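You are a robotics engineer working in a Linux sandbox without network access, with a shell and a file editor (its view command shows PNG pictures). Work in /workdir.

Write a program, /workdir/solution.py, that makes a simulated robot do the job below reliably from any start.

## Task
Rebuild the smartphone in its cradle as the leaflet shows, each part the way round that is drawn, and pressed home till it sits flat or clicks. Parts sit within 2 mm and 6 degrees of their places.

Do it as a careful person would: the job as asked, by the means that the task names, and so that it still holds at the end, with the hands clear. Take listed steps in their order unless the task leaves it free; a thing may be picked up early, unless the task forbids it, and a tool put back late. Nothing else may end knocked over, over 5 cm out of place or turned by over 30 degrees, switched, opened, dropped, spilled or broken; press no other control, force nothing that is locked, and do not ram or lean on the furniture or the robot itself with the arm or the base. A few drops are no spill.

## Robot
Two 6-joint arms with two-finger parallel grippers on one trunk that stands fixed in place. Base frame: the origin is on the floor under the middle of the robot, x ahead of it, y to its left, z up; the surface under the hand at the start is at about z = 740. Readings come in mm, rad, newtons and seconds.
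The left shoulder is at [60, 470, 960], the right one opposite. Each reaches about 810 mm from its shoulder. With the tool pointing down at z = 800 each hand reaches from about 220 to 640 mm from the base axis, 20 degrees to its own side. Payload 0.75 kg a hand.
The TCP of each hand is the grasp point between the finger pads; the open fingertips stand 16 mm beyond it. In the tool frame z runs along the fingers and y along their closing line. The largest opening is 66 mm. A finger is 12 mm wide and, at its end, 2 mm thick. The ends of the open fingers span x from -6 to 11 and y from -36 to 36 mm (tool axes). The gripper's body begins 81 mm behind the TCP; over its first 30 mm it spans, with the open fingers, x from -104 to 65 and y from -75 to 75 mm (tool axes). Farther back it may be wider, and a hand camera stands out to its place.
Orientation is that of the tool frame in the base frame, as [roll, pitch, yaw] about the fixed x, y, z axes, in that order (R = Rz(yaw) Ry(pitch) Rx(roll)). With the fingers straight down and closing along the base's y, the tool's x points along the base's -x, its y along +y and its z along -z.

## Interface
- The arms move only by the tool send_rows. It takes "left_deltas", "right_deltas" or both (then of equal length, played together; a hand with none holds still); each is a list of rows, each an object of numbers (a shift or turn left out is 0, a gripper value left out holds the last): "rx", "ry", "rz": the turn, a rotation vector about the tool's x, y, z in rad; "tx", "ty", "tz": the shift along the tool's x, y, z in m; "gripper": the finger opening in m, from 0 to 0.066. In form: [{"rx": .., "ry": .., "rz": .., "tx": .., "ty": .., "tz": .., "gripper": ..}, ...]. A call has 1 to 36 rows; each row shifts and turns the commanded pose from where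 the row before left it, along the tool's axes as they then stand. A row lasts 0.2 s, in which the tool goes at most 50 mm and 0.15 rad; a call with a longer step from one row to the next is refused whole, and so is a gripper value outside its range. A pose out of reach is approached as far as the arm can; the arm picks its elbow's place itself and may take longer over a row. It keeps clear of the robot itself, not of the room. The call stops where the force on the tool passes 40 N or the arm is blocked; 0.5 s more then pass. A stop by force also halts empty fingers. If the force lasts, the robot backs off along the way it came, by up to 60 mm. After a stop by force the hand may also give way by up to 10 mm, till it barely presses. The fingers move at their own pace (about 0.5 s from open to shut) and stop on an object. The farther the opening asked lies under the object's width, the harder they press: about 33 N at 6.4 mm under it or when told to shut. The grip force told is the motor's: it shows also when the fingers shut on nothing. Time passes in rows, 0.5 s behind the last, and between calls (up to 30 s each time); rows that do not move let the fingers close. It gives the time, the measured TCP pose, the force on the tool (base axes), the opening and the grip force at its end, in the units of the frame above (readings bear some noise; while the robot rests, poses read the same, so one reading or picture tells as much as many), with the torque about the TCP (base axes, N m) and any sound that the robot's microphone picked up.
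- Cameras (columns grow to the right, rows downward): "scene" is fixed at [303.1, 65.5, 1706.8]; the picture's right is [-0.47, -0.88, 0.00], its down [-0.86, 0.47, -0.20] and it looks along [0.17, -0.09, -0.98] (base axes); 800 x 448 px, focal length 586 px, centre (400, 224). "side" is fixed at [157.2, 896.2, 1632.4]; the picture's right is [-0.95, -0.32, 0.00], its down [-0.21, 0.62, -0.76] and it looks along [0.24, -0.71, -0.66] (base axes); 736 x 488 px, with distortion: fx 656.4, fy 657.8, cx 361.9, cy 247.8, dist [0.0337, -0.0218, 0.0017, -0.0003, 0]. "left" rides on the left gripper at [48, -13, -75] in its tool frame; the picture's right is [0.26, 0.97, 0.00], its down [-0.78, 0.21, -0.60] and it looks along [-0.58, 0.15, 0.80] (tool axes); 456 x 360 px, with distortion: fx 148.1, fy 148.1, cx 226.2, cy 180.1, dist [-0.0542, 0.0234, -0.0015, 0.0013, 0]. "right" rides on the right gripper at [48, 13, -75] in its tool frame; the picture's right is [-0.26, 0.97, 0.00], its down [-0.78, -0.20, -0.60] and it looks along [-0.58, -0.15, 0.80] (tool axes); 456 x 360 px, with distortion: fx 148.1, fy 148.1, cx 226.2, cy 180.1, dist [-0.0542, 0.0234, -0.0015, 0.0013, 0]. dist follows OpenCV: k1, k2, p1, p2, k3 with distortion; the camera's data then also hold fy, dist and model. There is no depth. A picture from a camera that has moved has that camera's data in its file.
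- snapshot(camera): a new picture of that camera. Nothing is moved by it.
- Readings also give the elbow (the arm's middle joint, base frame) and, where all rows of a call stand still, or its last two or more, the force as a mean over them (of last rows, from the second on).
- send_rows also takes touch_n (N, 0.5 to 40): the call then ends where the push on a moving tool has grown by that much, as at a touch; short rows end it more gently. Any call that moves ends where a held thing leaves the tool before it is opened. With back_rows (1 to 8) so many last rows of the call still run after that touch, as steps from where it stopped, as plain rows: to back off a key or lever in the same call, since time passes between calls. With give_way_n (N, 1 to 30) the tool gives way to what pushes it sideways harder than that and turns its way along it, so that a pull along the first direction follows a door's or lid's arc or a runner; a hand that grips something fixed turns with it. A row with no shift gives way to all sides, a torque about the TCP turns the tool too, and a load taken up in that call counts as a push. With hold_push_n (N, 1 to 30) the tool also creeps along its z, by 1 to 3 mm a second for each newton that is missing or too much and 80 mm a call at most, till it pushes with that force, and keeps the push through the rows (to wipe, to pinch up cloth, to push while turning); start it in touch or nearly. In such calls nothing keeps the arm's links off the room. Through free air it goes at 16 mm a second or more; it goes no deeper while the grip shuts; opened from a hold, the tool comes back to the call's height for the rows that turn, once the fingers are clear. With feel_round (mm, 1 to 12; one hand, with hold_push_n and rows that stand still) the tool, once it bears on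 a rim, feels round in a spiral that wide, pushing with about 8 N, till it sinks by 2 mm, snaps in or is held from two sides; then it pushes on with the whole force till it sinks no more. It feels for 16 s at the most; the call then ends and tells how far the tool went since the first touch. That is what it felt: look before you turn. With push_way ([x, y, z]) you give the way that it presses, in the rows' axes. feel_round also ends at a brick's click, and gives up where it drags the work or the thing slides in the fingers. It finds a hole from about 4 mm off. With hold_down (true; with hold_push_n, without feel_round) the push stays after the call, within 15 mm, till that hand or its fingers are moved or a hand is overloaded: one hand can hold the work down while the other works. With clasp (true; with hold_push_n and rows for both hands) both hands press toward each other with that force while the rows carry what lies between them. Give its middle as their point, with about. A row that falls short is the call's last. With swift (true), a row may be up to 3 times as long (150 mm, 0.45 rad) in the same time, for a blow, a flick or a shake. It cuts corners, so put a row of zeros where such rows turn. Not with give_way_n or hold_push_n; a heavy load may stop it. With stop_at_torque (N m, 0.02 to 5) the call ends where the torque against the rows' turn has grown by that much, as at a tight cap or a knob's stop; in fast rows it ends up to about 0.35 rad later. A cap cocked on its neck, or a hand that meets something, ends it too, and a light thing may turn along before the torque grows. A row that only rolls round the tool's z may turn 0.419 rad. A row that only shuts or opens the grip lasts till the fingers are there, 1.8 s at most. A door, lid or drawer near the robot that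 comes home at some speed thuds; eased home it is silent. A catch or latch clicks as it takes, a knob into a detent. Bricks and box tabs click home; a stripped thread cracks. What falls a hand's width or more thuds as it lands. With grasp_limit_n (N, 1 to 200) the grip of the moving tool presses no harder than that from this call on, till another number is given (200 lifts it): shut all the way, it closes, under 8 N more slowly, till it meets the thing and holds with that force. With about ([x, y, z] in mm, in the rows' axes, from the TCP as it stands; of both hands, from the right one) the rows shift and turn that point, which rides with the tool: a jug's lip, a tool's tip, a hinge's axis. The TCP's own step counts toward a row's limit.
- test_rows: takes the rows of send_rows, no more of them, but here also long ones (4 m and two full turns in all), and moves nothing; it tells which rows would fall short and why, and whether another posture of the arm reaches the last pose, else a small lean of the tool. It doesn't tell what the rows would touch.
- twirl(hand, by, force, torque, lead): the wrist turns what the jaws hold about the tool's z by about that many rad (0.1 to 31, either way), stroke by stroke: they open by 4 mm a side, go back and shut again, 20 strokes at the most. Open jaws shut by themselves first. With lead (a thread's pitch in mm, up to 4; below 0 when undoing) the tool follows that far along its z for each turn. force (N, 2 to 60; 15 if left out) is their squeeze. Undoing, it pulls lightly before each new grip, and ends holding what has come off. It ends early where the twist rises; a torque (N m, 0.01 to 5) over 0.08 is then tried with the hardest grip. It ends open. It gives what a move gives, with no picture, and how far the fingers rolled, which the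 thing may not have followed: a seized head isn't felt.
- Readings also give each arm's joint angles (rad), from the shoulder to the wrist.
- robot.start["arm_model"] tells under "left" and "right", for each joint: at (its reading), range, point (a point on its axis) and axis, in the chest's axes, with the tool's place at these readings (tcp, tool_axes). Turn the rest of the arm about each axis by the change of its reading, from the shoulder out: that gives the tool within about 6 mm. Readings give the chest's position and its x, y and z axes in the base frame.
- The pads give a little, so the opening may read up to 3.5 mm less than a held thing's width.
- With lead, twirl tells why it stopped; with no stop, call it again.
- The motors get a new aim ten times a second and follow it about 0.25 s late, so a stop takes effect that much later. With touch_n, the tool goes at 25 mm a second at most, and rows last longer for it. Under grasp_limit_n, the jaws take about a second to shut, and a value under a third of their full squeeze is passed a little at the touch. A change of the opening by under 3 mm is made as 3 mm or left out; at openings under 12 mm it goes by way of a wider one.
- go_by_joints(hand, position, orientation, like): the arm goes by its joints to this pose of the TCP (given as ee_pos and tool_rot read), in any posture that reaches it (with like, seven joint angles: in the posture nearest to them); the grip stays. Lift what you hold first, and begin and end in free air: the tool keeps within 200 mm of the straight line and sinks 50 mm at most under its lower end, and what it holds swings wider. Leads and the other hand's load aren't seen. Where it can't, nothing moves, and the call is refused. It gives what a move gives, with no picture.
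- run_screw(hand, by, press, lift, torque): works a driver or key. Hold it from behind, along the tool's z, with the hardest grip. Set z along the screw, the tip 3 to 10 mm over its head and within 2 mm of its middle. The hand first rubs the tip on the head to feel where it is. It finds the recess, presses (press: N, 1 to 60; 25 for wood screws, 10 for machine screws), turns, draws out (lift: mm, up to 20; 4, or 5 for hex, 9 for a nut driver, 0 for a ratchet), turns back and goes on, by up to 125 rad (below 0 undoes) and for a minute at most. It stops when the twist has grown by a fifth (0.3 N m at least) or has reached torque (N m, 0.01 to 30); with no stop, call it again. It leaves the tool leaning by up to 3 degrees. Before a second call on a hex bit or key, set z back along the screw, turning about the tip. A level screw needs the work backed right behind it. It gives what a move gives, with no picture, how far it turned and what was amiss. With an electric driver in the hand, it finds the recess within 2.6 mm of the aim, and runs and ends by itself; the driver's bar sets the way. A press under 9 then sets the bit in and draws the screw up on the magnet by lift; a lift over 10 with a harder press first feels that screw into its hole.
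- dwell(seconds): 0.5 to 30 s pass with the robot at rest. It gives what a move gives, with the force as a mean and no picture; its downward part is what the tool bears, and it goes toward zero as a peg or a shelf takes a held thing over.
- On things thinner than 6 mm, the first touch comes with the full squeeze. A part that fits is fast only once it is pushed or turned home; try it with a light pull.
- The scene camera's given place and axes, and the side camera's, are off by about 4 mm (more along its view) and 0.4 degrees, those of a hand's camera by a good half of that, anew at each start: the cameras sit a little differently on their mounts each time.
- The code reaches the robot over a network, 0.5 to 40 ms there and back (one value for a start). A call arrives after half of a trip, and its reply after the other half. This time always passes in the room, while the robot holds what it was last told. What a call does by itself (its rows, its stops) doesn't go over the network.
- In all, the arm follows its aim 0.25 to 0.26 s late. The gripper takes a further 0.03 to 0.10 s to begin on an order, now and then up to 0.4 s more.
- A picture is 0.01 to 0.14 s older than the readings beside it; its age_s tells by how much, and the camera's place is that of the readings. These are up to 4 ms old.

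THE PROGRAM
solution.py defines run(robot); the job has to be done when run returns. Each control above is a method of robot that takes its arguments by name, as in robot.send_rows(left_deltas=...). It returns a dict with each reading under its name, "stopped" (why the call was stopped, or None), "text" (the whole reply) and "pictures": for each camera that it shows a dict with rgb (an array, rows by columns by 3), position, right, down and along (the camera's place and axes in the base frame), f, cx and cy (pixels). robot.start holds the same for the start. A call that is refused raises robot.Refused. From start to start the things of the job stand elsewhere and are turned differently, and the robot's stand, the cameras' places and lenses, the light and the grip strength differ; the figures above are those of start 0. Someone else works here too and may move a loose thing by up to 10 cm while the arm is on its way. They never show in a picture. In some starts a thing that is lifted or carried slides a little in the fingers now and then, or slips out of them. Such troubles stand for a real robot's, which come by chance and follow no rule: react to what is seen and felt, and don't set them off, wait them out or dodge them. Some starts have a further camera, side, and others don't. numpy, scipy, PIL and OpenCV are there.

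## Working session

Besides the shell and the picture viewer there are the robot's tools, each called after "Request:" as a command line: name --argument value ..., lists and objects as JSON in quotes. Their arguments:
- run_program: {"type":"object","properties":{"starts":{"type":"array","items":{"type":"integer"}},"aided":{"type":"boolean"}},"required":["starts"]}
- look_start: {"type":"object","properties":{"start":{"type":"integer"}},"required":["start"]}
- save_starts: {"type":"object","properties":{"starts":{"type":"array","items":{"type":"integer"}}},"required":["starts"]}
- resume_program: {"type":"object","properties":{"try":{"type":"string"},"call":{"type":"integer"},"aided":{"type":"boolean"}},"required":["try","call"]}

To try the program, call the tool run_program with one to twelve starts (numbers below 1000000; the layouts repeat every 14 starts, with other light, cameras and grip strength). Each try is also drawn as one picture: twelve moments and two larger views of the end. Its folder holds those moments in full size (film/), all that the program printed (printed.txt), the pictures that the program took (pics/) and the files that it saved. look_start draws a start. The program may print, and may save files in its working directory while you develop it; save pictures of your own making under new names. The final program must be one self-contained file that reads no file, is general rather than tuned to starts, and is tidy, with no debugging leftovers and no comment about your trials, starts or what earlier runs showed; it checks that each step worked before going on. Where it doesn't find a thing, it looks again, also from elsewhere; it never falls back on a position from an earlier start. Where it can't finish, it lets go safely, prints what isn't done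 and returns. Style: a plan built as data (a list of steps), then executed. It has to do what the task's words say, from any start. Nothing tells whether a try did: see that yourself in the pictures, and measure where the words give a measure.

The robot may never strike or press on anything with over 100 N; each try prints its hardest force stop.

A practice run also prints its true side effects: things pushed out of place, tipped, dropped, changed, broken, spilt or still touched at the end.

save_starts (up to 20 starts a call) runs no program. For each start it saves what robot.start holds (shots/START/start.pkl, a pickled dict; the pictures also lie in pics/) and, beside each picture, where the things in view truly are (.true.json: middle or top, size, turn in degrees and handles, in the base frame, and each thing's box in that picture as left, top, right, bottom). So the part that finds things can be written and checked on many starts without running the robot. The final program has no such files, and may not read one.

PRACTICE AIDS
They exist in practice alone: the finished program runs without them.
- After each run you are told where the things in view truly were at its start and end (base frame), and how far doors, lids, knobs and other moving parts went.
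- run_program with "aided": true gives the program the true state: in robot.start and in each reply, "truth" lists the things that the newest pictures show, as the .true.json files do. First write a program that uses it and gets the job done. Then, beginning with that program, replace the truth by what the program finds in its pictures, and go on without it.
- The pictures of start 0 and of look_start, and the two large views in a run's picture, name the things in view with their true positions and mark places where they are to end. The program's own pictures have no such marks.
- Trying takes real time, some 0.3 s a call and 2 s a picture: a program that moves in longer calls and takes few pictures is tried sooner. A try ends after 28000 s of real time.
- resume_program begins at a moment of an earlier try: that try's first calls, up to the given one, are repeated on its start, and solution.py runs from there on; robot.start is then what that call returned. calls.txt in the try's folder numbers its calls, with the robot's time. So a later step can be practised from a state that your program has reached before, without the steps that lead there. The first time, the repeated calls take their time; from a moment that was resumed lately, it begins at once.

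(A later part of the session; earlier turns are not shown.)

```bash
cd /workdir; cat src/f_job.py
```

```text
# ------------------------------------------------------------------------------------------------ the job

LEANS = {44: 5, 36: .5, 28: 0, 20: 1, 10: 4}
CEILING, THIN, RELAY_COST, SWING = 785., 2.5, 6., 109.
INSET, RISE, DOWN = 1.5, (2., 1.6), np.array([0, 0, -1.])
PARKING = {hand: flat(370, 340 * side, 900) @ leaning(0, .35) for hand, side in SIDE.items()}
FINGER_POINTS = np.array([(x + k * grown_x, y + k * grown_y, 16.6 - k * 31.6)
                          for k in (0, .05, .1, .16, .23, .3, .4, .6, 1)
                          for x, grown_x in ((-2.5, -7), (3.5, 0), (9.5, 6.3)) for y, grown_y in ((0, 2.8), (2, 11))])

# pose: the tool in the part's axes.  across: how wide the part is between the fingers.  kind: heading and lean.
Grip = namedtuple('Grip', 'pose across kind cost')
# spot: where the part is set down on the way, or None if it goes to its seat.
Leg = namedtuple('Leg', 'cost arm grip spot')


class Unfinished(Exception):
    pass


TROUBLES = Unfinished, Dropped, np.linalg.LinAlgError


def seat_of(name):
    return flat(*PARTS[name].seat)


def outline_of(name):
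    return at_height(rect(*PARTS[name].size[:2]), 0)


def grips_for(name, lowest_bite):
    (length, width, height), bite = PARTS[name].size, max(PARTS[name].bite, lowest_bite)
    for quarter, (lean, cost) in product(range(4), LEANS.items()):
        across = length if quarter % 2 else width
        if across <= 60:
            pose = leaning(quarter * np.pi / 2, np.radians(lean), bite)
            yield Grip(pose, across, (quarter, lean), cost + 8 * (height < THIN and across < width))


def leading_corner(name, side):
    return np.array([-1, side, 0]) * PARTS[name].size / 2


def entering(name, side, tilt):
    """The part's pose from its seat as it enters, with the corner toward the arm lowest."""
    part, corner = PARTS[name], leading_corner(name, side)
    if part.hover is None:
        shift, (pitch, roll) = -INSET * np.sign(corner), np.maximum(tilt, np.divide(RISE, part.size[:2]))
    else:
        shift, (pitch, roll) = (0, 0, part.hover), tilt
    R = turn([-side * roll, -pitch, 0])
    return pose_of(R, corner - R @ corner + shift)


def intrusion(T, opening, height_under):
    """How deep the fingers or the hand would reach into things at this pose."""
    fingers = apply(T, np.vstack([(FINGER_POINTS + (0, opening / 2, 0)) * (1, side, 1) for side in (-1, 1)]))
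    hand = apply(T, HAND_OUTLINE[:-2])
    return max((height_under(fingers) - fingers[:, 2]).max(), (np.maximum(height_under(hand), TABLE_Z + 20) + 6 - hand[:, 2]).max(), 0)


def room_for(T, across, height_under, gaps):
    """The widest of these gaps by which the fingers can stand open around a part without meeting its neighbours."""
    least = intrusion(T, across, height_under)
    return next((gap for gap in gaps if intrusion(T, across + gap + 1.5, height_under) < least + .5), gaps[-1])


class Job:
    def __init__(self, robot):
        self.robot, self.belief = robot, Belief()
        self.arms = [Arm(robot, self.belief, hand) for hand in SIDE]
        self.sight = Sight(robot, self.belief)
        self.home, self.setbacks, self.misses, self.out = set(), Counter(), Counter(), set(SIDE)

    # ---------------------------------------------------------------- getting about

    def held_by(self, arm):
        return [name for name in PARTS if self.belief.parent.get(name) == arm.tool]

    def park(self, arm):
        if arm.hand in self.out:
            arm.send(arm.through(arm.way_to(PARKING[arm.hand], CEILING + 25)))
            self.out.remove(arm.hand)

    def go(self, arm, T, **options):
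        """Brings a hand over the work to a pose, once the other one is out of the way."""
        self.park(self.arms[arm is self.arms[0]])
        self.out.add(arm.hand)
        load = [apply(self.belief.local[name], outline_of(name)) for name in self.held_by(arm)]
        far = np.hypot(*(apply(T, TIP) - arm.tip())[:2]) > 25 or np.abs(arm.angles_for(T) - arm.angles).max() > .3
        arm.run_in(T, way=arm.way_to(raised(T, 8), CEILING, load) if far else [], **options)

    def look_from(self, arm, x, y, z):
        views = [flat(x, y, z) @ leaning(heading * SIDE[arm.hand], lean) for lean in (.6, .4) for heading in (0, -.3, -.6, -1.2, .5)]
        self.go(arm, next((T for T in views if arm.reaches(T)), views[2]), opening=66)
        return self.sight.picture(arm)

    def nearer_arm(self, y):
        """The arm for work at this y; near the middle, the one that is out already."""
        return max(self.arms, key=lambda arm: y * SIDE[arm.hand] + 50 * (arm.hand in self.out))

    # ---------------------------------------------------------------- finding things

    def survey(self):
        """Measures the fingers in the hand cameras, and finds the cradle, the mats and the back cover."""
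        left, right = self.arms
        for arm in self.arms:
            picture = Picture(self.robot.start['pictures'][arm.hand])
            picture.image[..., 1:] = 0
            self.belief.learn(*self.sight.match(arm, picture, arm.tool)[1])
        self.find_fixture(left, 'cradle', 540, 20)
        self.find_fixture(left, 'wide mat', 500, 220)
        self.belief.put(BACK, None, flat(500, 230, TABLE_Z), spread(50, 5, .1, 1))
        self.find(BACK)
        self.find_fixture(right, 'module mat', 500, -180)

    def find_fixture(self, arm, name, x, y):
        sigma, level = spread(10, .2, .001, .1), TABLE_Z + MAT_HEIGHT
        self.belief.put(name, None, flat(x, y, level), sigma)
        for part in PARTS:
            if PARTS[part].mat == name:
                self.belief.put(part, name, flat(*PARTS[part].stand, STAND_HEIGHT), spread(.5, .15, .004, .01))
        for dx, dy in ((-25, 0), (-60, 50), (-60, -50), (-100, 0)):
            picture = self.look_from(arm, x + dx, y + dy + 40 * SIDE[arm.hand] * (name == 'cradle'), 870)
            if self.sight.search(arm, picture, name, (x, y, level), 140, np.radians(np.arange(-32, 33, 4)), sigma):
                self.sight.see(arm, picture, 'cradle')
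                self.sight.see(arm, picture, arm.tool)
                return
        raise Unfinished(f'the {name} was not found')

    def find(self, name):
        """Looks for a part around where it was last believed to be: first for a sure match nearby, then for any."""
        large = name in LARGE
        (x, y), z, step = self.belief.pose(name)[:2, 3], *((870, 130) if large else (805, 80))
        places = {(np.clip(x + i * step, 400, 560), np.clip(y + j * step, -380, 420)) for i, j in product(range(-1, 2), range(-2, 3))}
        places = sorted(places, key=lambda place: np.hypot((4 if large else 1) * (place[0] - x), place[1] - y))
        for (px, py), least_rating in [*product([] if large else places[:5], [1.8]), *product(places, [0])]:
            arm = self.nearer_arm(py)
            picture = self.look_from(arm, px - 15, py, z)
            self.take_bearings(arm, picture, [name])
            if self.search(arm, picture, name, px, py, least_rating):
                note('FOUND', name, untwist(self.belief.pose(name)) * (1, 1, 1, 57.3, 57.3, 57.3), level=0)  #D
                return
        raise Unfinished(f'the {name} was not found')

    def search(self, arm, picture, name, x, y, least_rating=0., radius=120):
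        part, large = PARTS[name], name in LARGE
        yaws = yaw_of(self.belief.pose(name)) + np.radians(np.arange(-part.period / 2, part.period / 2, 7.5 if max(part.size) > 50 else 15))
        centre = x, y, TABLE_Z + (4 if large else 12)
        return self.sight.search(arm, picture, name, centre, radius + 75 * large, yaws, spread(4, 2.5, .05, .15), least_rating)

    def take_bearings(self, arm, picture, doubtful):
        """Measures the nearest fixture in view, and the phone if it is near, which tells where the camera is."""
        def distance(name):
            return np.linalg.norm(self.belief.pose(name)[:3, 3] - arm.tip())

        for fixture in sorted((name for name in ('cradle', *MATS) if name in self.belief.local), key=distance)[:2]:
            if self.sight.see(arm, picture, fixture, doubtful):
                break
        for host in (FRAME, BOARD):
            if host in self.home and host not in doubtful and distance(host) < 130:
                if host == FRAME or any(PARTS[name].host == host for name in doubtful):
                    self.measure(arm, picture, host, doubtful)

    def measure(self, arm, picture, name, without=()):
        """Tells whether a part shows at or near the pose at which it is believed to be."""
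        if self.sight.see(arm, picture, name, without):
            return True
        cov = self.belief.cov.copy()
        self.belief.loosen(name, spread(3, 1.5, .1, .15))
        if self.sight.see(arm, picture, name, without):
            return True
        self.belief.cov = cov
        return False

    def check(self, arm, name, either_way=False):
        picture = self.sight.picture(arm)
        self.take_bearings(arm, picture, [name])
        if either_way:
            self.sight.tell_way_round(arm, picture, name)
        seen = self.measure(arm, picture, name)
        note('   OFFSET', name, self.offset(name) * (1, 1, 1, 1e3, 1e3, 1e3), level=1 if np.abs(self.offset(name)).max() < 10 else 3)  #D
        return seen

    def back_cover_moved(self, arm, name):
        """Tells whether the back cover, lying near where a hand works on another part, is found in a new place."""
        x, y, _ = before = self.belief.pose(BACK)[:3, 3]
        if name == BACK or self.belief.parent[BACK] is not None or np.linalg.norm(before - arm.tip()) > 200:
            return False
        picture = self.sight.picture(arm)
        self.take_bearings(arm, picture, [name])
        if not self.measure(arm, picture, BACK):
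            self.search(arm, picture, BACK, x, y)
        note('BACKMOVED', before, self.belief.pose(BACK)[:3, 3], level=1) if np.linalg.norm(self.belief.pose(BACK)[:3, 3] - before) > 10 else 0  #D
        return np.linalg.norm(self.belief.pose(BACK)[:3, 3] - before) > 10

    def inspect(self, *names):
        """Measures parts in the phone from above and from two sides, and looks for those that aren't there."""
        x, y, _ = np.mean([self.place_of(name)[:3, 3] for name in names], 0)
        arm, sightings = self.nearer_arm(y), Counter()
        for name in names:
            self.belief.put(name, PARTS[name].host, seat_of(name), spread(1.5, 1, .06, .02 if name in LARGE else .06))
        for dx, dy in ((-8, 0), (-75, -10), (-45, 70)):
            picture = self.look_from(arm, x + dx, y + dy * SIDE[arm.hand], 795)
            self.take_bearings(arm, picture, names)
            sightings.update(name for name in names if self.measure(arm, picture, name))
        for name in names:
            note('  INSPECT', name, sightings[name], self.offset(name) * (1, 1, 1, 1e3, 1e3, 1e3), 'misfit', np.array(self.misfit(name)), level=0)  #D
            if sightings[name] < 2:
                self.find(name)

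    def place_of(self, name):
        return self.belief.pose(PARTS[name].host) @ seat_of(name)

    def offset(self, name):
        return untwist(inv(self.place_of(name)) @ self.belief.pose(name))

    def corner_offsets(self, name, pose=np.eye(4)):
        """How far the part's corners are from where they would be at this pose from its seat."""
        return apply(twist(self.offset(name)), outline_of(name)) - apply(pose, outline_of(name))

    def misfit(self, name):
        """How far the part's corners are aside of their places, and above them, at the most."""
        offsets = self.corner_offsets(name)
        return np.abs(offsets[:, :2]).max(), offsets[:, 2].max()

    # ---------------------------------------------------------------- choosing how to carry

    def surroundings(self, name, pose):
        return self.sight.relief(*pose[:2, 3], 180, .6, self.belief.family(name))

    def overhangs(self, name):
        """Tells whether the fingertips can reach below a part's underside."""
        return self.belief.parent[name] in (PARTS[name].mat or FRAME, FRAME)

    def tilt_for(self, arm, name, grip_pose):
        """The least pitch or roll at which an arm with this grip can bring the part to its seat, or None."""
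        way = np.array([1, 0] if abs(grip_pose[0, 1]) > .7 else [0, 1])
        tilts = (way * tilt for tilt in np.radians(np.arange(0, 27, 2)))
        return next((tilt for tilt in tilts if arm.works_at(self.place_of(name) @ entering(name, SIDE[arm.hand], tilt) @ grip_pose)), None)

    def grip_cost(self, arm, name, grip):
        """A grip costs the more, the more often it or one across the same sides has been tried in vain."""
        return grip.cost + self.setbacks[name, arm.hand, grip.across] + self.setbacks[name, arm.hand, grip.kind]

    def ways_in(self, name, grips):
        """The arms and grips with which a part can be brought to its seat."""
        place, width = self.place_of(name), PARTS[name].size[1]
        height_under = self.surroundings(name, place)
        for arm, grip in product(self.arms, grips):
            tilt = self.tilt_for(arm, name, grip.pose)
            if tilt is not None:
                T = place @ entering(name, SIDE[arm.hand], tilt) @ grip.pose
                squeeze = sum(intrusion(T, grip.across + gap, height_under) for gap in (2, 5))
                cost = .04 * np.degrees(tilt.max()) ** 2 + squeeze + 3 * (not arm.reaches(T, .06)) + 12 * (grip.across != width > 50)
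                yield Leg(cost + self.grip_cost(arm, name, grip), arm, grip, None)

    def next_leg(self, name):
        """The best way to take a part to its seat, or else to a free spot from which another grip can take it on."""
        here = self.belief.pose(name)
        height_under = self.surroundings(name, here)

        def pick_cost(arm, grip):
            T = here @ grip.pose
            return 2 * intrusion(T, min(grip.across + 4, 66), height_under) if arm.works_at(T, .015) else np.inf

        def by_cost(legs):
            return sorted((leg for leg in legs if leg.cost < np.inf), key=lambda leg: leg.cost)

        if here[2, 2] < 0:
            grips = [grip._replace(pose=faces_of(name)[1] @ grip.pose) for grip in grips_for(name, .1) if grip.kind[1] > 30]
            picks = by_cost(Leg(self.grip_cost(arm, name, grip) + pick_cost(arm, grip) / 8 - grip.kind[1], arm, grip, None)
                            for arm, grip in product(self.arms, grips))
            return next((leg for pick in picks for leg in self.swings(name, pick)), None)
        grips = list(grips_for(name, -np.inf if self.overhangs(name) else .1))
        levelled = inv(here) @ flat(*here[:3, 3], yaw_of(here))
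        if levelled[2, 2] < np.cos(.03):
            grips += [grip._replace(pose=levelled @ grip.pose, cost=grip.cost + 1) for grip in grips]
        legs = by_cost(leg._replace(cost=leg.cost + pick_cost(leg.arm, leg.grip)) for leg in self.ways_in(name, grips))
        picks = by_cost(Leg(self.grip_cost(arm, name, grip) + pick_cost(arm, grip) + RELAY_COST, arm, grip, None)
< truncated lines 282-361 >
... there is room, and rises clear of the part."""
        self.belief.hand_over(name, onto, spread(.5, .5, .03, .02))
        height_under = self.surroundings(name, self.belief.pose(name))
        room = room_for(raised(arm.pose(), -1.5 if PARTS[name].clicks else .7), arm.opening, height_under, (10, 7, 5, 3.5))
        note('   room', room)  #D
        arm.open(arm.opening + room)
        arm.rise(16, pace=.5)

    def check_hold(self, arm, name):
        """Measures how the part sits between the fingers now; it tips there, the more if it is thin, but hardly turns."""
        closing, tip = np.abs(self.belief.local[name][1, :2]) > .7, .05 if PARTS[name].size[2] < 3 else .018
        self.belief.loosen(name, np.r_[np.where(closing, .4, .8), .8, np.where(closing, tip, min(tip, 1 / arm.opening)), .006])
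        return self.check(arm, name)

    def set_down(self, arm, name, spot=None):
        """Lays a part on the table, at a given spot or else at the first that the hand reaches."""
        def goal():
            T = spot @ inv(self.belief.local[name])
            return raised(T, max(TABLE_Z - apply(T, FINGER_POINTS)[:, 2].min(), 0))

        if spot is None:
            spots = (spot for _, spot in self.free_spots(name) if arm.works_at(spot @ inv(self.belief.local[name])))
            spot = next(spots, self.belief.pose(name))
        self.go(arm, raised(goal(), 16))
        if self.back_cover_moved(arm, name):
            return self.set_down(arm, name)
        self.check_hold(arm, name)
        arm.run_in(raised(goal(), 4), learn=.7)
        arm.run_in(raised(goal(), -1), learn=0)
        self.let_go(arm, name, None)
        x, y, _ = self.belief.local[name][:3, 3]
        self.belief.put(name, None, flat(x, y, TABLE_Z, yaw_of(self.belief.local[name])), spread(2, .3, .003, .06))

    def draw_in(self, arm, name, tilt):
        """Sets a part's lowest corner down inside its brackets and draws it up against them, first across, then along.

        Tells whether the picture shows it between them."""
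        side, place = SIDE[arm.hand], self.place_of(name)
        corner, pose = leading_corner(name, side), entering(name, side, tilt)
        along, across = np.sign(corner[:2, None]) * place[:3, :2].T

        def stray():
            return apply(self.belief.pose(name), corner) - apply(place, corner)

        def push(way, force):
            arm.lead(pose_of(None, way * (max(-way @ stray(), 0) + .5)) @ arm.pose(), force)
            note('   push', stray() * (1, -side, 1), (self.offset(name)[3:] * 1e3).round(), level=2)  #D

        def straighten(force):
            roll, _, yaw = self.offset(name)[3:]
            R = place[:3, :3] @ turn([side * np.clip(-side * roll - max(tilt[1], .008), 0, .03), 0, -yaw]) @ place[:3, :3].T
            pivot = apply(self.belief.pose(name), corner)
            arm.lead(pose_of(R, pivot - R @ pivot) @ arm.pose(), force)

        def between_brackets():
            self.jolted(FRAME)
            self.belief.loosen(name, spread(.8, .4, .015, .007))
            seen = self.check(arm, name)
            short = -np.sign(corner[:2]) * self.corner_offsets(name, pose @ flat(*INSET * np.sign(corner[:2])))[:, :2]
            note('  DRAWN', name, seen, 'corner', (apply(twist(self.offset(name)), corner) - corner) * (1, -side, 1), (self.offset(name)[3:] * 1e3).round(), 'worst', np.array([short.min(), short.max()]), level=0)  #D
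            return seen and short.min() > -.95 and short.max() < 1.15

        T = place @ pose @ inv(self.belief.local[name])
        arm.settle(raised(T, 5), 1., 1.5, tries=3)
        arm.settle(raised(T, .3), .9, 1.2, tries=8)
        push(DOWN, 4.5 * DOWN)
        push(across, 4.5 * DOWN + 1.5 * across)
        straighten(4.5 * DOWN + .7 * across)
        push(along, 4.5 * DOWN + .5 * across + (2.5 if PARTS[name].size[1] > 50 and tilt[1] < .02 else 1.5) * along)
        arm.lead(arm.pose(), 2 * DOWN)
        if between_brackets():
            return True
        if np.abs(stray()[:2]).max() > .8:
            return False
        straighten(2 * DOWN)
        return between_brackets()

    def hover_over(self, arm, name, tilt):
        """Holds a part just over its seat, high enough for the fingertips to keep clear of its neighbours."""
        pose = entering(name, SIDE[arm.hand], tilt)
        T = self.place_of(name) @ pose @ inv(self.belief.local[name])
        height_under = self.surroundings(name, T)
        lift = max(intrusion(raised(T, -2.7), arm.opening + gap, height_under) for gap in (4, 8, 13)) * (name != FRAME)
        arm.settle(raised(T, lift + 5), 1., 1.5, tries=3)
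        short = 0
        for i in range(16):
            miss = arm.run_in(raised(T, lift), learn=.4)
            short = short + 1 if miss[2] < -1 else 0
            if short > 2:
                lift, short = lift - miss[2], 0
            offsets = self.corner_offsets(name, raised(pose, lift))
            if np.all(np.abs(offsets) < (1 + .06 * i) * np.array([.6, .6, .9])):
                break
        note('  HOVER', name, i, 'lift %.1f' % lift, self.offset(name)[:3], (self.offset(name)[3:] * 1e3).round(), level=0)  #D
        return True

    def insert(self, arm, name):
        """Puts the part in the hand into its place, or lays it on the table if it is held too badly for that."""
        part = PARTS[name]
        for above in (18, 8, 8, 8):
            tilt = self.tilt_for(arm, name, inv(self.belief.local[name]))
            if tilt is None:
                break
            self.go(arm, raised(self.place_of(name) @ entering(name, SIDE[arm.hand], tilt) @ inv(self.belief.local[name]), above))
            if not self.check_hold(arm, name):
                break
            if above < 10 and arm.reaches(self.place_of(name) @ entering(name, SIDE[arm.hand], tilt) @ inv(self.belief.local[name]), -.02):
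                if (self.draw_in if part.hover is None else self.hover_over)(arm, name, tilt):
                    self.let_go(arm, name, part.host)
                    self.jolted(part.host)
                    return True
                arm.rise(8, pace=.5)
        note('SHIFTED', name, level=0)  #D
        self.set_down(arm, name)
        return False

    def jolted(self, name):
        """Allows for the play that a part and those under it have in their places."""
        while name in PARTS:
            self.belief.loosen(name, spread(.2, 0, 0, .002) if name == FRAME else spread(.6, .3, .01, .015))
            name = PARTS[name].host

    def carry(self, name, leg):
        """Takes a part one leg further; tells whether it has been put into the phone."""
        note('LEG', name, leg.arm.hand, 'cost %.1f' % leg.cost, 'heading %.0f' % np.degrees(yaw_of(leg.grip.pose)), 'lean %.0f' % np.degrees(np.arcsin(leg.grip.pose[2, 0])), *(('tilt', np.degrees(self.tilt_for(leg.arm, name, leg.grip.pose))) if leg.spot is None else ('to', untwist(leg.spot)[[0, 1, 5]])), level=1)  #D
        try:
            if not self.pick(leg.arm, name, leg.grip):
                return False
            checkpoint(self, 'held ' + name)  #D
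            if leg.spot is not None:
                self.set_down(leg.arm, name, leg.spot)
                return False
            self.setbacks[name, leg.arm.hand, leg.grip.across] += .5
            return self.insert(leg.arm, name)
        except Dropped:
            checkpoint(self, 'dropped ' + name)  #D
            self.belief.hand_over(name, None, spread(20, 20, .3, .5))
            leg.arm.rise(20)
            self.find(name)
            return False

    # ---------------------------------------------------------------- pressing

    def pointing(self, spot):
        """The arm that gets to a spot best, and its pose with the fingertips on it."""
        def touch(arm, lean):
            away = spot - SHOULDER[arm.hand]
            return flat(*spot, np.arctan2(away[1], away[0]) + .35 * SIDE[arm.hand]) @ flat(x=1) @ leaning(0, lean)

        arm, lean = min(product(self.arms, np.radians([30, 36, 42])),
                        key=lambda c: max(c[0].angles_for(touch(*c))[1], 1.02) + .1 * c[1] - .03 * (c[0].hand in self.out))
        return arm, touch(arm, lean)

    def nudge(self, name):
        """Pushes a part that lies a little off toward its place, from the side on which it stands out the most.

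        Tells whether there was room for the fingers there."""
        outline, here = outline_of(name), self.belief.pose(name)
        proud = (self.corner_offsets(name) * np.sign(outline))[:, :2]
        corner, axis = np.unravel_index(proud.argmax(), proud.shape)
        weights = (outline[:, axis] == outline[corner, axis]) * np.maximum(proud[:, axis], 0) ** 2
        handle = weights @ (outline - 4 * np.sign(outline) * (np.arange(3) != axis)) / weights.sum()
        outward = np.r_[here[:2, axis], 0] * np.sign(outline[corner, axis])
        arm, T = self.pointing(apply(here, handle + (0, 0, min(PARTS[name].size[2] / 2, 2))))
        height_under = self.sight.relief(*here[:2, 3], 180, .5, ())
        free = [back for back in np.arange(0, 9, .5)
                if max(intrusion(flat(*(back + more) * outward) @ T, 0, height_under) for more in (0, 1, 2)) < .4]
        if not free:
            return False
        clear = free[0]
        start = flat(*(clear + 2) * outward) @ T
        self.go(arm, raised(start, 16), opening=0)
        arm.settle(raised(start, 8), 1., 1.5, tries=4)
        arm.settle(start, 1., .6, rise=8, tries=8)
        note('  NUDGE', name, arm.hand, 'handle', handle[:2], 'out', outward, 'clear', clear, 'proud %.1f' % proud.max(), 'at', arm.tip() - apply(start, TIP), level=0)  #D
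        arm.lead(flat(*(clear - proud.max() - .7) * outward) @ T, np.zeros(3))
        note('     went', arm.tip() - apply(start, TIP), level=0)  #D
        arm.rise(16, pace=.5)
        self.jolted(PARTS[name].host)
        return True

    def press(self, name, hardest):
        """Presses a part with the fingertips, spread if it is a wide one, harder and harder till it clicks."""
        part, clicks = PARTS[name], self.clicks()
        arm, T = self.pointing(apply(self.belief.pose(name), (0, 0, part.size[2])))
        self.go(arm, raised(T, 10), opening=.4 * part.size[1] * (part.size[1] > 50))
        arm.run_in(raised(T, 3), rise=6, learn=.7)
        arm.settle(raised(T, .8), .9, 1., rise=6, tries=8)
        touching, down = arm.aim, arm.bracing(.8 * DOWN + .23 * T[:3, 2])
        for force in range(7, hardest + 1, 5):
            ran = arm.send([touching + force * down], rest=2)
            note(f'   push {force}', apply(T, TIP) - arm.tip(), 'F', arm.force, 'aim1 %.3f' % arm.aim[1], self.clicks() > clicks)  #D
            if self.clicks() > clicks or not ran or np.hypot(*(apply(T, TIP) - arm.tip())[:2]) > min(part.size[:2]) / 4 + .08 * force:
                break
        if ran:
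            arm.send([touching], rest=0)
        arm.rise(16, pace=.5)
        note('  PRESSED', name, force, self.clicks() > clicks, level=0)  #D
        self.jolted(part.host)

    # ---------------------------------------------------------------- steps

    def clicks(self):
        """How many parts have been heard to click home, less those heard to pop out again."""
        return sum(arm.heard['snap'] + arm.heard['click'] - arm.heard['pop'] for arm in self.arms)

    def in_doubt(self, name):
        """A part that has clicked home stays there, unless one has been heard to pop out for good."""
        return not PARTS[name].clicks or self.clicks() < sum(PARTS[other].clicks for other in self.home)

    def fit(self, name):
        """Carries, nudges and presses a part till it has clicked, or till the pictures show it lying flat in its place."""
        part, clicks, presses, nudges = PARTS[name], self.clicks(), 0, 0
        for _ in range(24):
            (aside, above), (x, y, *_, yaw) = self.misfit(name), self.offset(name)
            above -= .6 * (name == FRAME)
            down = above < 1 and aside < 1.9 - 1.6 * max(above - .5, 0)
            if (self.clicks() > clicks and np.hypot(x, y) < 4 or down and presses > 2) if part.clicks else down:
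                seated = seat_of(name) @ flat(*np.clip((x, y), -PLAY, PLAY), 0, yaw)
                self.belief.put(name, part.host, seated, spread(.15, .1, .002, .2 / max(part.size)))
                self.home.add(name)
                checkpoint(self, 'done ' + name)  #D
                return
            if aside < (2.2 if part.clicks else .8) and above < 4 and abs(yaw) < .07 and presses < (3 if part.clicks else 1):
                self.press(name, 7 if not part.clicks else 32 if 'cover' in name else 17 + 5 * (presses > 1))
                presses += 1
            else:
                leg = self.next_leg(name)
                if above < 4 and aside < (8 if leg is None else 3.2 * (nudges < 2 and not part.clicks)) and self.nudge(name):
                    nudges += 1
                elif leg is None:
                    break
                elif self.carry(name, leg):
                    presses = nudges = 0
                else:
                    continue
            self.inspect(name)
            checkpoint(self, 'placed ' + name)  #D
        self.home.discard(name)
        raise Unfinished(f'the {name} could not be fitted')

    def confirm(self, *names):
        """Makes sure that parts have stayed in their places."""
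        names = list(filter(self.in_doubt, names))
        if names:
            self.inspect(*names)
        for name in filter(self.in_doubt, names):
            self.fit(name)

    def withdraw(self):
        """Puts down what a hand still holds, and takes both hands away."""
        for arm in self.arms:
            for name in self.held_by(arm):
                with suppress(*TROUBLES):
                    self.set_down(arm, name)
                arm.open(arm.opening + 10)
            self.park(arm)


PLAN = [
    (Job.survey,),
    (Job.fit, FRAME),
    (Job.fit, 'earpiece'),
    (Job.fit, 'wide camera'),
    (Job.fit, 'main camera'),
    (Job.confirm, 'earpiece'),
    (Job.fit, 'vibration unit'),
    (Job.fit, 'loudspeaker'),
    (Job.fit, 'charging socket'),
    (Job.confirm, 'vibration unit', 'loudspeaker'),
    (Job.fit, BOARD),
    (Job.fit, 'card reader'),
    (Job.confirm, BOARD),
    (Job.fit, 'chip shield'),
    (Job.confirm, BOARD),
    (Job.fit, 'battery'),
    (Job.confirm, 'vibration unit', 'loudspeaker', 'charging socket'),
    (Job.fit, 'speaker cover'),
    (Job.confirm, BOARD, 'card reader', 'chip shield'),
    (Job.fit, 'board cover'),
    (Job.confirm, 'battery', 'speaker cover'),
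    (Job.confirm, 'earpiece', 'wide camera', 'main camera'),
    (Job.fit, BACK),
]


def run(robot):
    job = Job(robot)
    try:
        for action, *names in PLAN:
            action(job, *names)
    except (*TROUBLES, robot.Refused) as trouble:
        print(f'Stopped: {trouble}. Not fitted:', ', '.join(name for name in PARTS if name not in job.home))
    job.withdraw()
```

```bash
cd /workdir; sed -n 278,365p src/f_job.py
```

```text
        if levelled[2, 2] < np.cos(.03):
            grips += [grip._replace(pose=levelled @ grip.pose, cost=grip.cost + 1) for grip in grips]
        legs = by_cost(leg._replace(cost=leg.cost + pick_cost(leg.arm, leg.grip)) for leg in self.ways_in(name, grips))
        picks = by_cost(Leg(self.grip_cost(arm, name, grip) + pick_cost(arm, grip) + RELAY_COST, arm, grip, None)
                        for arm, grip in product(self.arms, grips))
        onward = by_cost(self.ways_in(name, list(grips_for(name, .1))))
        for awkwardness, spot in self.free_spots(name) if picks and onward else ():
            if legs and legs[0].cost < picks[0].cost + onward[0].cost + awkwardness + .5:
                break
            first, second = (next((leg for leg in options[:12] if leg.arm.works_at(spot @ leg.grip.pose, .08)), None)
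                             for options in (picks, onward))
            if first:
                rest = second.cost if second else 50 + 30 * awkwardness
                legs = by_cost(legs + [first._replace(cost=first.cost + awkwardness + rest, spot=spot)])
        return legs[0] if legs else None

    def swings(self, name, pick):
        """Ways to turn over a part that was picked up face down: swung past its edge over a free spot, it topples there."""
        lean = max(LEANS) if PARTS[name].size[2] < THIN else pick.grip.kind[1]
        T = leaning(np.pi - 1.7 * SIDE[pick.arm.hand], np.radians(lean - SWING))
        T = raised(T, 7 - apply(T, np.vstack([HAND_OUTLINE, apply(inv(pick.grip.pose), outline_of(name))]))[:, 2].min())
        height_under = self.sight.relief(430, 0, 280, 2, [name])
        for lift, (_, spot) in product((0, 10), self.free_spots(name)):
            if pick.arm.works_at(spot @ T, .08) and height_under(apply(spot @ T, HAND_BACK)).max() < TABLE_Z + 1 + lift:
                yield pick._replace(spot=raised(spot, lift) @ T @ inv(pick.grip.pose))

    def free_spots(self, name):
        """Poses on the table between the arms with room for the part and the fingers, the least awkward first."""
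        length, width, _ = PARTS[name].size
        height_under = self.sight.relief(430, 0, 280, 2, self.belief.family(name))
        grid = np.array([(x, y, 0) for x, y in product(np.linspace(-.5, .5, 31), repeat=2)])
        room = grid * (length + (14 if length > 60 else 36), width + 30, 0)
        places = product(range(360, 441, 20), range(-160, 161, 20), np.radians(np.arange(-120, 121, 15)))
        for awkwardness, x, y, yaw in sorted((np.hypot(x - 400, y) / 200 + abs(yaw) / 2, x, y, yaw) for x, y, yaw in places):
            if height_under(apply(flat(x, y, 0, yaw), room)).max() < TABLE_Z + 1:
                yield awkwardness, flat(x, y, TABLE_Z, yaw)

    # ---------------------------------------------------------------- carrying

    def pick(self, arm, name, grip):
        """Takes a part; tells whether it is in the hand."""
        belief, height = self.belief, PARTS[name].size[2]
        planned = belief.pose(name)
        height_under, clear = self.surroundings(name, planned), height - min(PARTS[name].bite, 0)
        opening = min(grip.across + room_for(planned @ grip.pose, grip.across, height_under, (18, 12, 8, 6, 4)), 66)
        self.go(arm, raised(planned @ grip.pose, clear + 22), opening=min(grip.across + 30, 66))
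        if self.back_cover_moved(arm, name):
            return False
        for above in (clear + 5, None):
            if not self.check(arm, name, either_way=above is not None):
                self.setbacks[name, arm.hand, grip.across] += 1
                if name in LARGE or not self.search(arm, self.sight.picture(arm), name, *planned[:2, 3], 1.8, radius=20):
                    self.find(name)
                return False
            if np.abs(untwist(inv(planned) @ belief.pose(name)) / (8, 8, 8, .2, .2, .2)).max() > 1:
                return False
            if above:
                arm.settle(raised(belief.pose(name) @ grip.pose, above), 1.5, 1.5, tries=3)
        arm.open(opening, rest=0)
        T = raised(belief.pose(name) @ grip.pose, -.6 * min(self.misses[name, arm.hand], 2))
        arm.settle(raised(T, clear + 3), 1., 1.5, tries=4)
        if arm.settle(T, .9, .5, rise=clear + 3, tries=12):
            note('   at', apply(T, TIP) - arm.tip(), 'opening', opening)  #D
            if height < THIN and not self.overhangs(name):
                arm.lead(raised(arm.pose(), -.5), 1.5 * DOWN)
            arm.open(grip.across - (4.5 if height < 3 else 6), rest=3)
        note('   shut', apply(T, TIP) - arm.tip(), 'width', arm.opening, 'of', grip.across, level=1 if -1.6 < arm.opening - grip.across < .5 else 0)  #D
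        if not -2.2 < arm.opening - grip.across < 1:
            self.setbacks[name, arm.hand, grip.across] += 1.5
            self.setbacks[name, arm.hand, grip.kind] += 1.5
            self.misses[name, arm.hand] += arm.opening < grip.across
            arm.open(opening)
            arm.rise(25, pace=.5)
            belief.loosen(name, spread(3, .4, .02, .15))
            return False
        belief.hand_over(name, arm.tool, spread(.7, .4, .01, .005))
        belief.local[name][1, 3] = 0
        self.home.discard(name)
        arm.holding = arm.opening
        arm.rise(25, pace=.5)
        return True

    def let_go(self, arm, name, onto):
        """Opens as far as there is room, and rises clear of the part."""
        self.belief.hand_over(name, onto, spread(.5, .5, .03, .02))
        height_under = self.surroundings(name, self.belief.pose(name))
        room = room_for(raised(arm.pose(), -1.5 if PARTS[name].clicks else .7), arm.opening, height_under, (10, 7, 5, 3.5))
        note('   room', room)  #D
```

```bash
cd /workdir; cat src/a_head.py src/b_models.py
```

```text
"""Rebuilds the smartphone in its cradle.

The arms read their own pose only roughly, so the hand cameras do the measuring: drawn models of the parts are
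matched to the pictures, and one Kalman filter keeps the poses of all things together with the arms' errors.
Lengths are in mm, angles in rad. The x axis of each thing runs along the phone, toward its camera end.
"""
import os                                                   #D
os.environ['OPENBLAS_NUM_THREADS'] = '1'                    #D
import sys, pickle, time; sys.path.insert(0, '/workdir/dev')  #D
from collections import Counter, namedtuple
from contextlib import suppress
from itertools import product

import cv2
import numpy as np
from scipy import ndimage
from scipy.spatial import ConvexHull
from scipy.spatial.transform import Rotation
cv2.setNumThreads(1)                                        #D
np.set_printoptions(precision=2, suppress=True, linewidth=200)  #D


# ------------------------------------------------------------------------------------------------ poses

def turn(vector):
    return cv2.Rodrigues(np.asarray(vector, float))[0]


def pose_of(R=None, position=(0, 0, 0)):
    T = np.eye(4)
    if R is not None:
        T[:3, :3] = R
    T[:3, 3] = position
    return T


def flat(x=0., y=0., z=0., yaw=0.):
    return pose_of(turn([0, 0, yaw]), (x, y, z))


def raised(T, by):
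    return flat(z=by) @ T


def twist(d):
    return pose_of(turn(d[3:]), d[:3])


def untwist(T):
    return np.r_[T[:3, 3], Rotation.from_matrix(T[:3, :3]).as_rotvec()]


def inv(T):
    return pose_of(T[:3, :3].T, -T[:3, :3].T @ T[:3, 3])


def apply(T, points):
    return np.asarray(points, float) @ T[:3, :3].T + T[:3, 3]


def yaw_of(T):
    return np.arctan2(T[1, 0], T[0, 0])


def adjoint(T):
    R = T[:3, :3]
    return np.block([[R, np.cross(T[:3, 3], R.T).T], [np.zeros((3, 3)), R]])


def spread(shift, height, tilt, yaw):
    return np.array([shift, shift, height, tilt, tilt, yaw], float)
# ------------------------------------------------------------------------------------------------ things

TABLE_Z, MAT_HEIGHT, STAND_HEIGHT = 740., 6., 7.
PLAY = .37
SIGNS = list(product((-1, 1), repeat=2))

# size: length, width, height.  host, seat: what takes the part, and where.  mat, stand: where it is laid out.
# bite: height of the fingertips over its underside.  period: the turn in degrees after which it looks the same.
# hover: the height over its seat at which it is let go, or None if it has to be drawn in between its brackets.
Part = namedtuple('Part', 'size host seat mat stand bite period hover clicks')
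FRAME, BOARD, BACK = 'screen frame', 'main board', 'back cover'
PARTS = {
    FRAME: Part((136, 60, 4.4), 'cradle', (0, 0, 11.85), 'wide mat', (52, -45), .6, 360, .3, False),
    'earpiece': Part((10, 18, 4.5), FRAME, (55.8, -17.5, 4.4), 'module mat', (85, -62), 1.5, 180, None, False),
    'wide camera': Part((12, 12, 6), FRAME, (54.8, 3, 4.4), 'module mat', (85, 0), 3, 90, 3., True),
    'main camera': Part((14, 14, 7), FRAME, (53.8, 19.5, 4.4), 'module mat', (85, 62), 3.8, 90, 3., True),
    'vibration unit': Part((16, 11, 5), FRAME, (-51.6, -21.2, 4.4), 'module mat', (30, -62), 1.7, 180, None, False),
    'loudspeaker': Part((18, 22, 5), FRAME, (-51.6, 15.6, 4.4), 'module mat', (30, 62), 2., 180, None, False),
    'charging socket': Part((18, 14, 5), FRAME, (-51.6, -5.55, 4.4), 'module mat', (30, 0), 2.3, 360, 3., True),
    BOARD: Part((24, 53, 2), FRAME, (31.6, 0, 4.4), 'wide mat', (-85, -45), .4, 360, None, False),
    'card reader': Part((14, 17, 2.9), BOARD, (0, -14.2, 2), 'module mat', (-25, -35), .3, 180, 3., True),
    'chip shield': Part((18, 24, 2.9), BOARD, (0, 11.5, 2), 'module mat', (-25, 35), .3, 180, 3., True),
    'battery': Part((56, 53, 4.5), FRAME, (-11.5, 0, 4.4), 'wide mat', (-85, 45), 1.8, 360, None, False),
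    'speaker cover': Part((18, 55, 1.5), FRAME, (-51.6, 0, 9.7), 'module mat', (-82, -45), -1.3, 180, 2.4, True),
    'board cover': Part((24, 55, 1.5), FRAME, (31.6, 0, 9.7), 'module mat', (-82, 45), -1.3, 180, 3.4, True),
    BACK: Part((136, 60, 9), FRAME, (0, 0, 4.4), None, None, 4., 360, 2.6, True),
}
MATS = {'module mat': (230, 190), 'wide mat': (260, 190)}
LARGE = {'cradle', *MATS, FRAME, BACK}

UNKNOWN, SHADOWY = '?', 'nest'
PAINTS = dict(
    table=(106, 134, 147), mat=(185, 182, 165), finger=(34, 33, 31), plate=(62, 64, 66),
    nest=(180, 178, 160), screw=(190, 190, 185), ochre=(170, 134, 35),
    yellow=(205, 165, 52), black=(30, 30, 30), metal=(142, 144, 140), pocket=(114, 116, 114), brass=(188, 153, 65),
    charcoal=(56, 56, 54), ring=(176, 176, 170), lens=(35, 35, 35), iris=(54, 66, 118), red=(172, 68, 53),
    slot=(58, 48, 45), cone=(90, 92, 90), blue=(60, 93, 150), tin=(188, 188, 180), chip=(48, 50, 54),
    white=(220, 216, 198), silver=(203, 202, 194), orange=(155, 83, 40), copper=(178, 113, 62), dot=(80, 58, 40),
    gold=(215, 188, 82), green=(55, 107, 70), clip=(120, 135, 115), grey=(128, 130, 128), band=(205, 168, 45),
    print=(115, 115, 112), teal=(55, 138, 126), island=(62, 64, 62))


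def faces_of(name):
    """A thing's pose as it is and, if it is small enough to tumble, turned onto its face."""
    return [np.eye(4)] + ([] if name in LARGE else [pose_of(np.diag([1, -1, -1]), (0, 0, PARTS[name].size[2]))])


def rect(length, width, x=0., y=0., radius=0.):
    arc = np.linspace(0, np.pi / 2, 4 if radius > 1.6 else 2) if radius else [0.]
    return np.array([(x + a * (length / 2 - radius) + radius * np.cos(t + i * np.pi / 2),
                      y + b * (width / 2 - radius) + radius * np.sin(t + i * np.pi / 2))
                     for i, (a, b) in enumerate([(1, 1), (-1, 1), (-1, -1), (1, -1)]) for t in arc])


def disc(diameter, x=0., y=0.):
    t = np.arange(14) * np.pi / 7
    return np.c_[x + .508 * diameter * np.cos(t), y + .508 * diameter * np.sin(t)]


def arrow(tail, tip, half_width):
    return np.array([(tip, 0), (tail, half_width), (tail, -half_width)], float)


def at_height(outline, z):
    return np.c_[outline, np.full(len(outline), float(z))]


def decals(z, *marks):
    return [(at_height(outline, z + .01 * (i + 1)), paint) for i, (outline, paint) in enumerate(marks)]


def prism(outline, bottom, top, paint, top_outline=None):
    """The faces of an upright body; its sides are painted by the way they face, as they catch the light differently."""
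    low, high = at_height(outline, bottom), at_height(outline if top_outline is None else top_outline, top)
    faces = [(high, paint)]
    for i in range(-1, len(low) - 1):
        out = np.cross(low[i + 1] - low[i], high[i] - low[i])
        way = int(np.round(np.arctan2(out[1], out[0]) / (np.pi / 2) + .01)) % 4
        faces.append((np.array([low[i], low[i + 1], high[i + 1], high[i]]), f'{paint}|{way}'))
    return faces


def hull(points, paint):
    shell = ConvexHull(points)
    rings = [(points[corners], plane[:3]) for corners, plane in zip(shell.simplices, shell.equations)]
    return [(r if np.cross(r[1] - r[0], r[2] - r[0]) @ out > 0 else r[::-1], paint) for r, out in rings]


def brackets(name, paint, height):
    """The four corner pieces that hold a part on its host."""
    (length, width, _), (x, y, z) = PARTS[name].size, PARTS[name].seat
    a, b = length / 2 + PLAY, width / 2 + PLAY
    return [face for i, j in SIGNS
            for outline in (rect(4, 1, x + i * (a - 1), y + j * (b + .5)), rect(1, 4, x + i * (a + .5), y + j * (b - 1)))
            for face in prism(outline, z, z + height, paint)]


class Shape:
    """Flat convex faces, each a ring of corners with a paint."""

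    def __init__(self, faces):
        self.paints = [paint for _, paint in faces]
        self.corners = np.vstack([ring for ring, _ in faces])
        self.first = np.cumsum([0] + [len(ring) for ring, _ in faces])
        self.next = np.arange(len(self.corners)) + 1
        self.next[self.first[1:] - 1] = self.first[:-1]
        normals = np.add.reduceat(np.cross(self.corners, self.corners[self.next]), self.first[:-1])
        self.normals = normals / np.maximum(np.linalg.norm(normals, axis=1), 1e-9)[:, None]


def part_shape(name, paint, *marks, radius=0., proud=.35, more=()):
    length, width, height = PARTS[name].size
    outline = rect(length, width, radius=radius)
    return Shape(prism(outline, 0, height, paint) + decals(0, (outline[::-1], paint)) + decals(height + proud, *marks) + list(more))


def frame_shape():
    held = [name for name, part in PARTS.items() if part.host == FRAME and 'cover' not in name]
    pockets = [(rect(*np.subtract(PARTS[name].size[:2], 2), *PARTS[name].seat[:2]), 'pocket') for name in held]
    outline = rect(136, 59.6, radius=6)
    return Shape(prism(outline, 0, 2.6, 'chip')[1:] + prism(outline, 2.6, 4.4, 'metal')
                 + decals(4.4, *pockets) + decals(4.6, (arrow(-10, 10.2, 13), 'yellow'))
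                 + [face for name in held for face in brackets(name, 'black', 1.5)]
                 + [face for i in (-1, 1) for face in prism(rect(1.07, 23.6, i * 65.4), 4.4, 6.6, 'black')])


def cradle_shape():
    faces = prism(rect(175.3, 99.35, radius=4.8), -5.5, 0, 'plate')
    faces += decals(0, (arrow(-14.1, 16, 18), 'ochre'), (arrow(72, 86.4, 10.3), 'ochre'))
    for i in (-1, 1):
        faces += prism(rect(29.5, 70.5, i * 58.6), 0, 11.85, 'nest')
    for i, j in SIGNS:
        faces += decals(1.35, (disc(7.1, i * 80.6, j * 42.75), 'screw'), (disc(3.1, i * 80.6, j * 42.75), 'plate'))
        for guide in (rect(3.4, 18, i * 70.1, j * 21.4), rect(21.1, 3.4, i * 61.25, j * 32.1)):
            faces += prism(guide, 11.85, 15.2, 'nest')
    return Shape(faces)


def mat_shape(mat):
    stands = [rect(.72 * part.size[0], .72 * part.size[1], *part.stand) for part in PARTS.values() if part.mat == mat]
    return Shape(prism(rect(*MATS[mat], radius=7.5), -MAT_HEIGHT, 0, 'mat')
                 + [face for outline in stands for face in prism(outline, 0, STAND_HEIGHT, 'mat')])


def finger_shape(opening):
    """The fingers in the tool's axes; only their ends are drawn, what lies behind them just hides the view."""
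    end = np.array([(8.4, .1, 16.6), (-1.5, .1, 16.6), (8.4, 1.5, 16.6), (-1.5, 1.5, 16.6),
                    (15.7, 2.8, -15), (-11.55, 2.8, -15), (15.9, 12.95, -15), (-7.55, 12.95, -15)])
    root = np.array([(15.5, 2.5, -14), (-13, 2.5, -14), (15.5, 13, -14), (-10, 13, -14), (24, 4.5, -44), (24, 24, -44),
                     (27, 5.5, -54), (27, 25, -54), (-28, 6, -55), (-28, 25, -55), (24, 6, -72), (24, 26, -72),
                     (-28, 7, -72), (-28, 26, -72)])
    return Shape([face for side in (-1, 1) for points, paint in ((end, 'finger'), (root, UNKNOWN))
                  for face in hull((points + (0, opening / 2, 0)) * (1, side, 1), paint)])


SHAPES = {name: part_shape(name, *paints, **options) for name, paints, options in [
    ('main camera', ['brass', (disc(11.2), 'ring'), (disc(9.3), 'lens'), (disc(4.2), 'iris')], dict(proud=.45)),
    ('wide camera', ['charcoal', (disc(9.8), 'ring'), (disc(7.8), 'lens'), (disc(3.7), 'iris')], {}),
    ('earpiece', ['red', (rect(3.7, 12.7, radius=1.2), 'slot')], {}),
    ('loudspeaker', ['charcoal', (rect(12.3, 16.4, radius=2.5), 'ring'), (rect(8, 12, radius=2), 'cone')], {}),
    ('charging socket', ['blue', (rect(8.2, 9.2, -4.5), 'tin'), (rect(3.8, 3.8, 4.65, 3), 'chip'),
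                         (rect(1.2, 2.4, 5.6, -3.5), 'tin'), (rect(1.2, 2.4, 3.1, -3.5), 'tin')], {}),
    ('vibration unit', ['silver', (rect(10.7, 5.7), 'orange')], {}),
    ('chip shield', ['copper', *[(disc(1.5, x, y), 'dot') for x in (-4, 4) for y in (-7, 0, 7)]], {}),
    ('card reader', ['white', (rect(8, 10, radius=1), 'gold'), (rect(8, .4), 'dot')], {}),
    ('board cover', ['grey', (rect(1.65, 18, 6, -14), 'gold'), (rect(1.65, 18, -6, 14), 'gold')], dict(radius=1)),
    ('speaker cover', ['charcoal', (rect(1.65, 18, 4.5, -14), 'gold'), (rect(1.65, 18, -4.5, 14), 'gold')], dict(radius=1)),
    (BOARD, ['green', (rect(8.8, 8.8, 1, 14.9), 'chip'), (rect(5.8, 4.8, 3, 4.9), 'chip'),
                    (rect(2.2, 1.2, -3.9, 7.9), 'white'), (rect(1.2, 2.2, -3.9, 4.9), 'white'),
                    *[(rect(1.8, 3, x, y), 'gold') for x in (-3.5, 0, 3.5) for y in (-16.1, -11.6)]],
     dict(proud=0, more=brackets('chip shield', 'clip', 1.2) + brackets('card reader', 'black', 1.2))),
    ('battery', ['charcoal', (rect(9.45, 51.4, 22.2), 'band'), (rect(7, 27, 8.2, 8), UNKNOWN), (rect(2.6, 42.5, -.7, -.3), 'print'),
                 *[(rect(1.5, 21.7 + end, -7.3 - 2.9 * i, (21.7 - end) / 2), 'print') for i, end in enumerate((16, 22, 21, 15, 15, 19))]],
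     dict(proud=.1)),
    (BACK, ['teal', (rect(16.8, 32.3, 53.9, 11.5, radius=4), 'island'), (disc(12.2, 54, 19.6), 'ring'),
                    (disc(9.6, 54, 19.6), 'lens'), (disc(10.4, 54, 3), 'ring'), (disc(8.3, 54, 3), 'lens'),
                    (rect(7, 30, -42.5), UNKNOWN)], dict(radius=6, proud=.5)),
]}
SHAPES.update({FRAME: frame_shape(), 'cradle': cradle_shape(), **{mat: mat_shape(mat) for mat in MATS}})
TABLE = Shape(decals(TABLE_Z, (rect(450, 1100, 530), 'table')))
```

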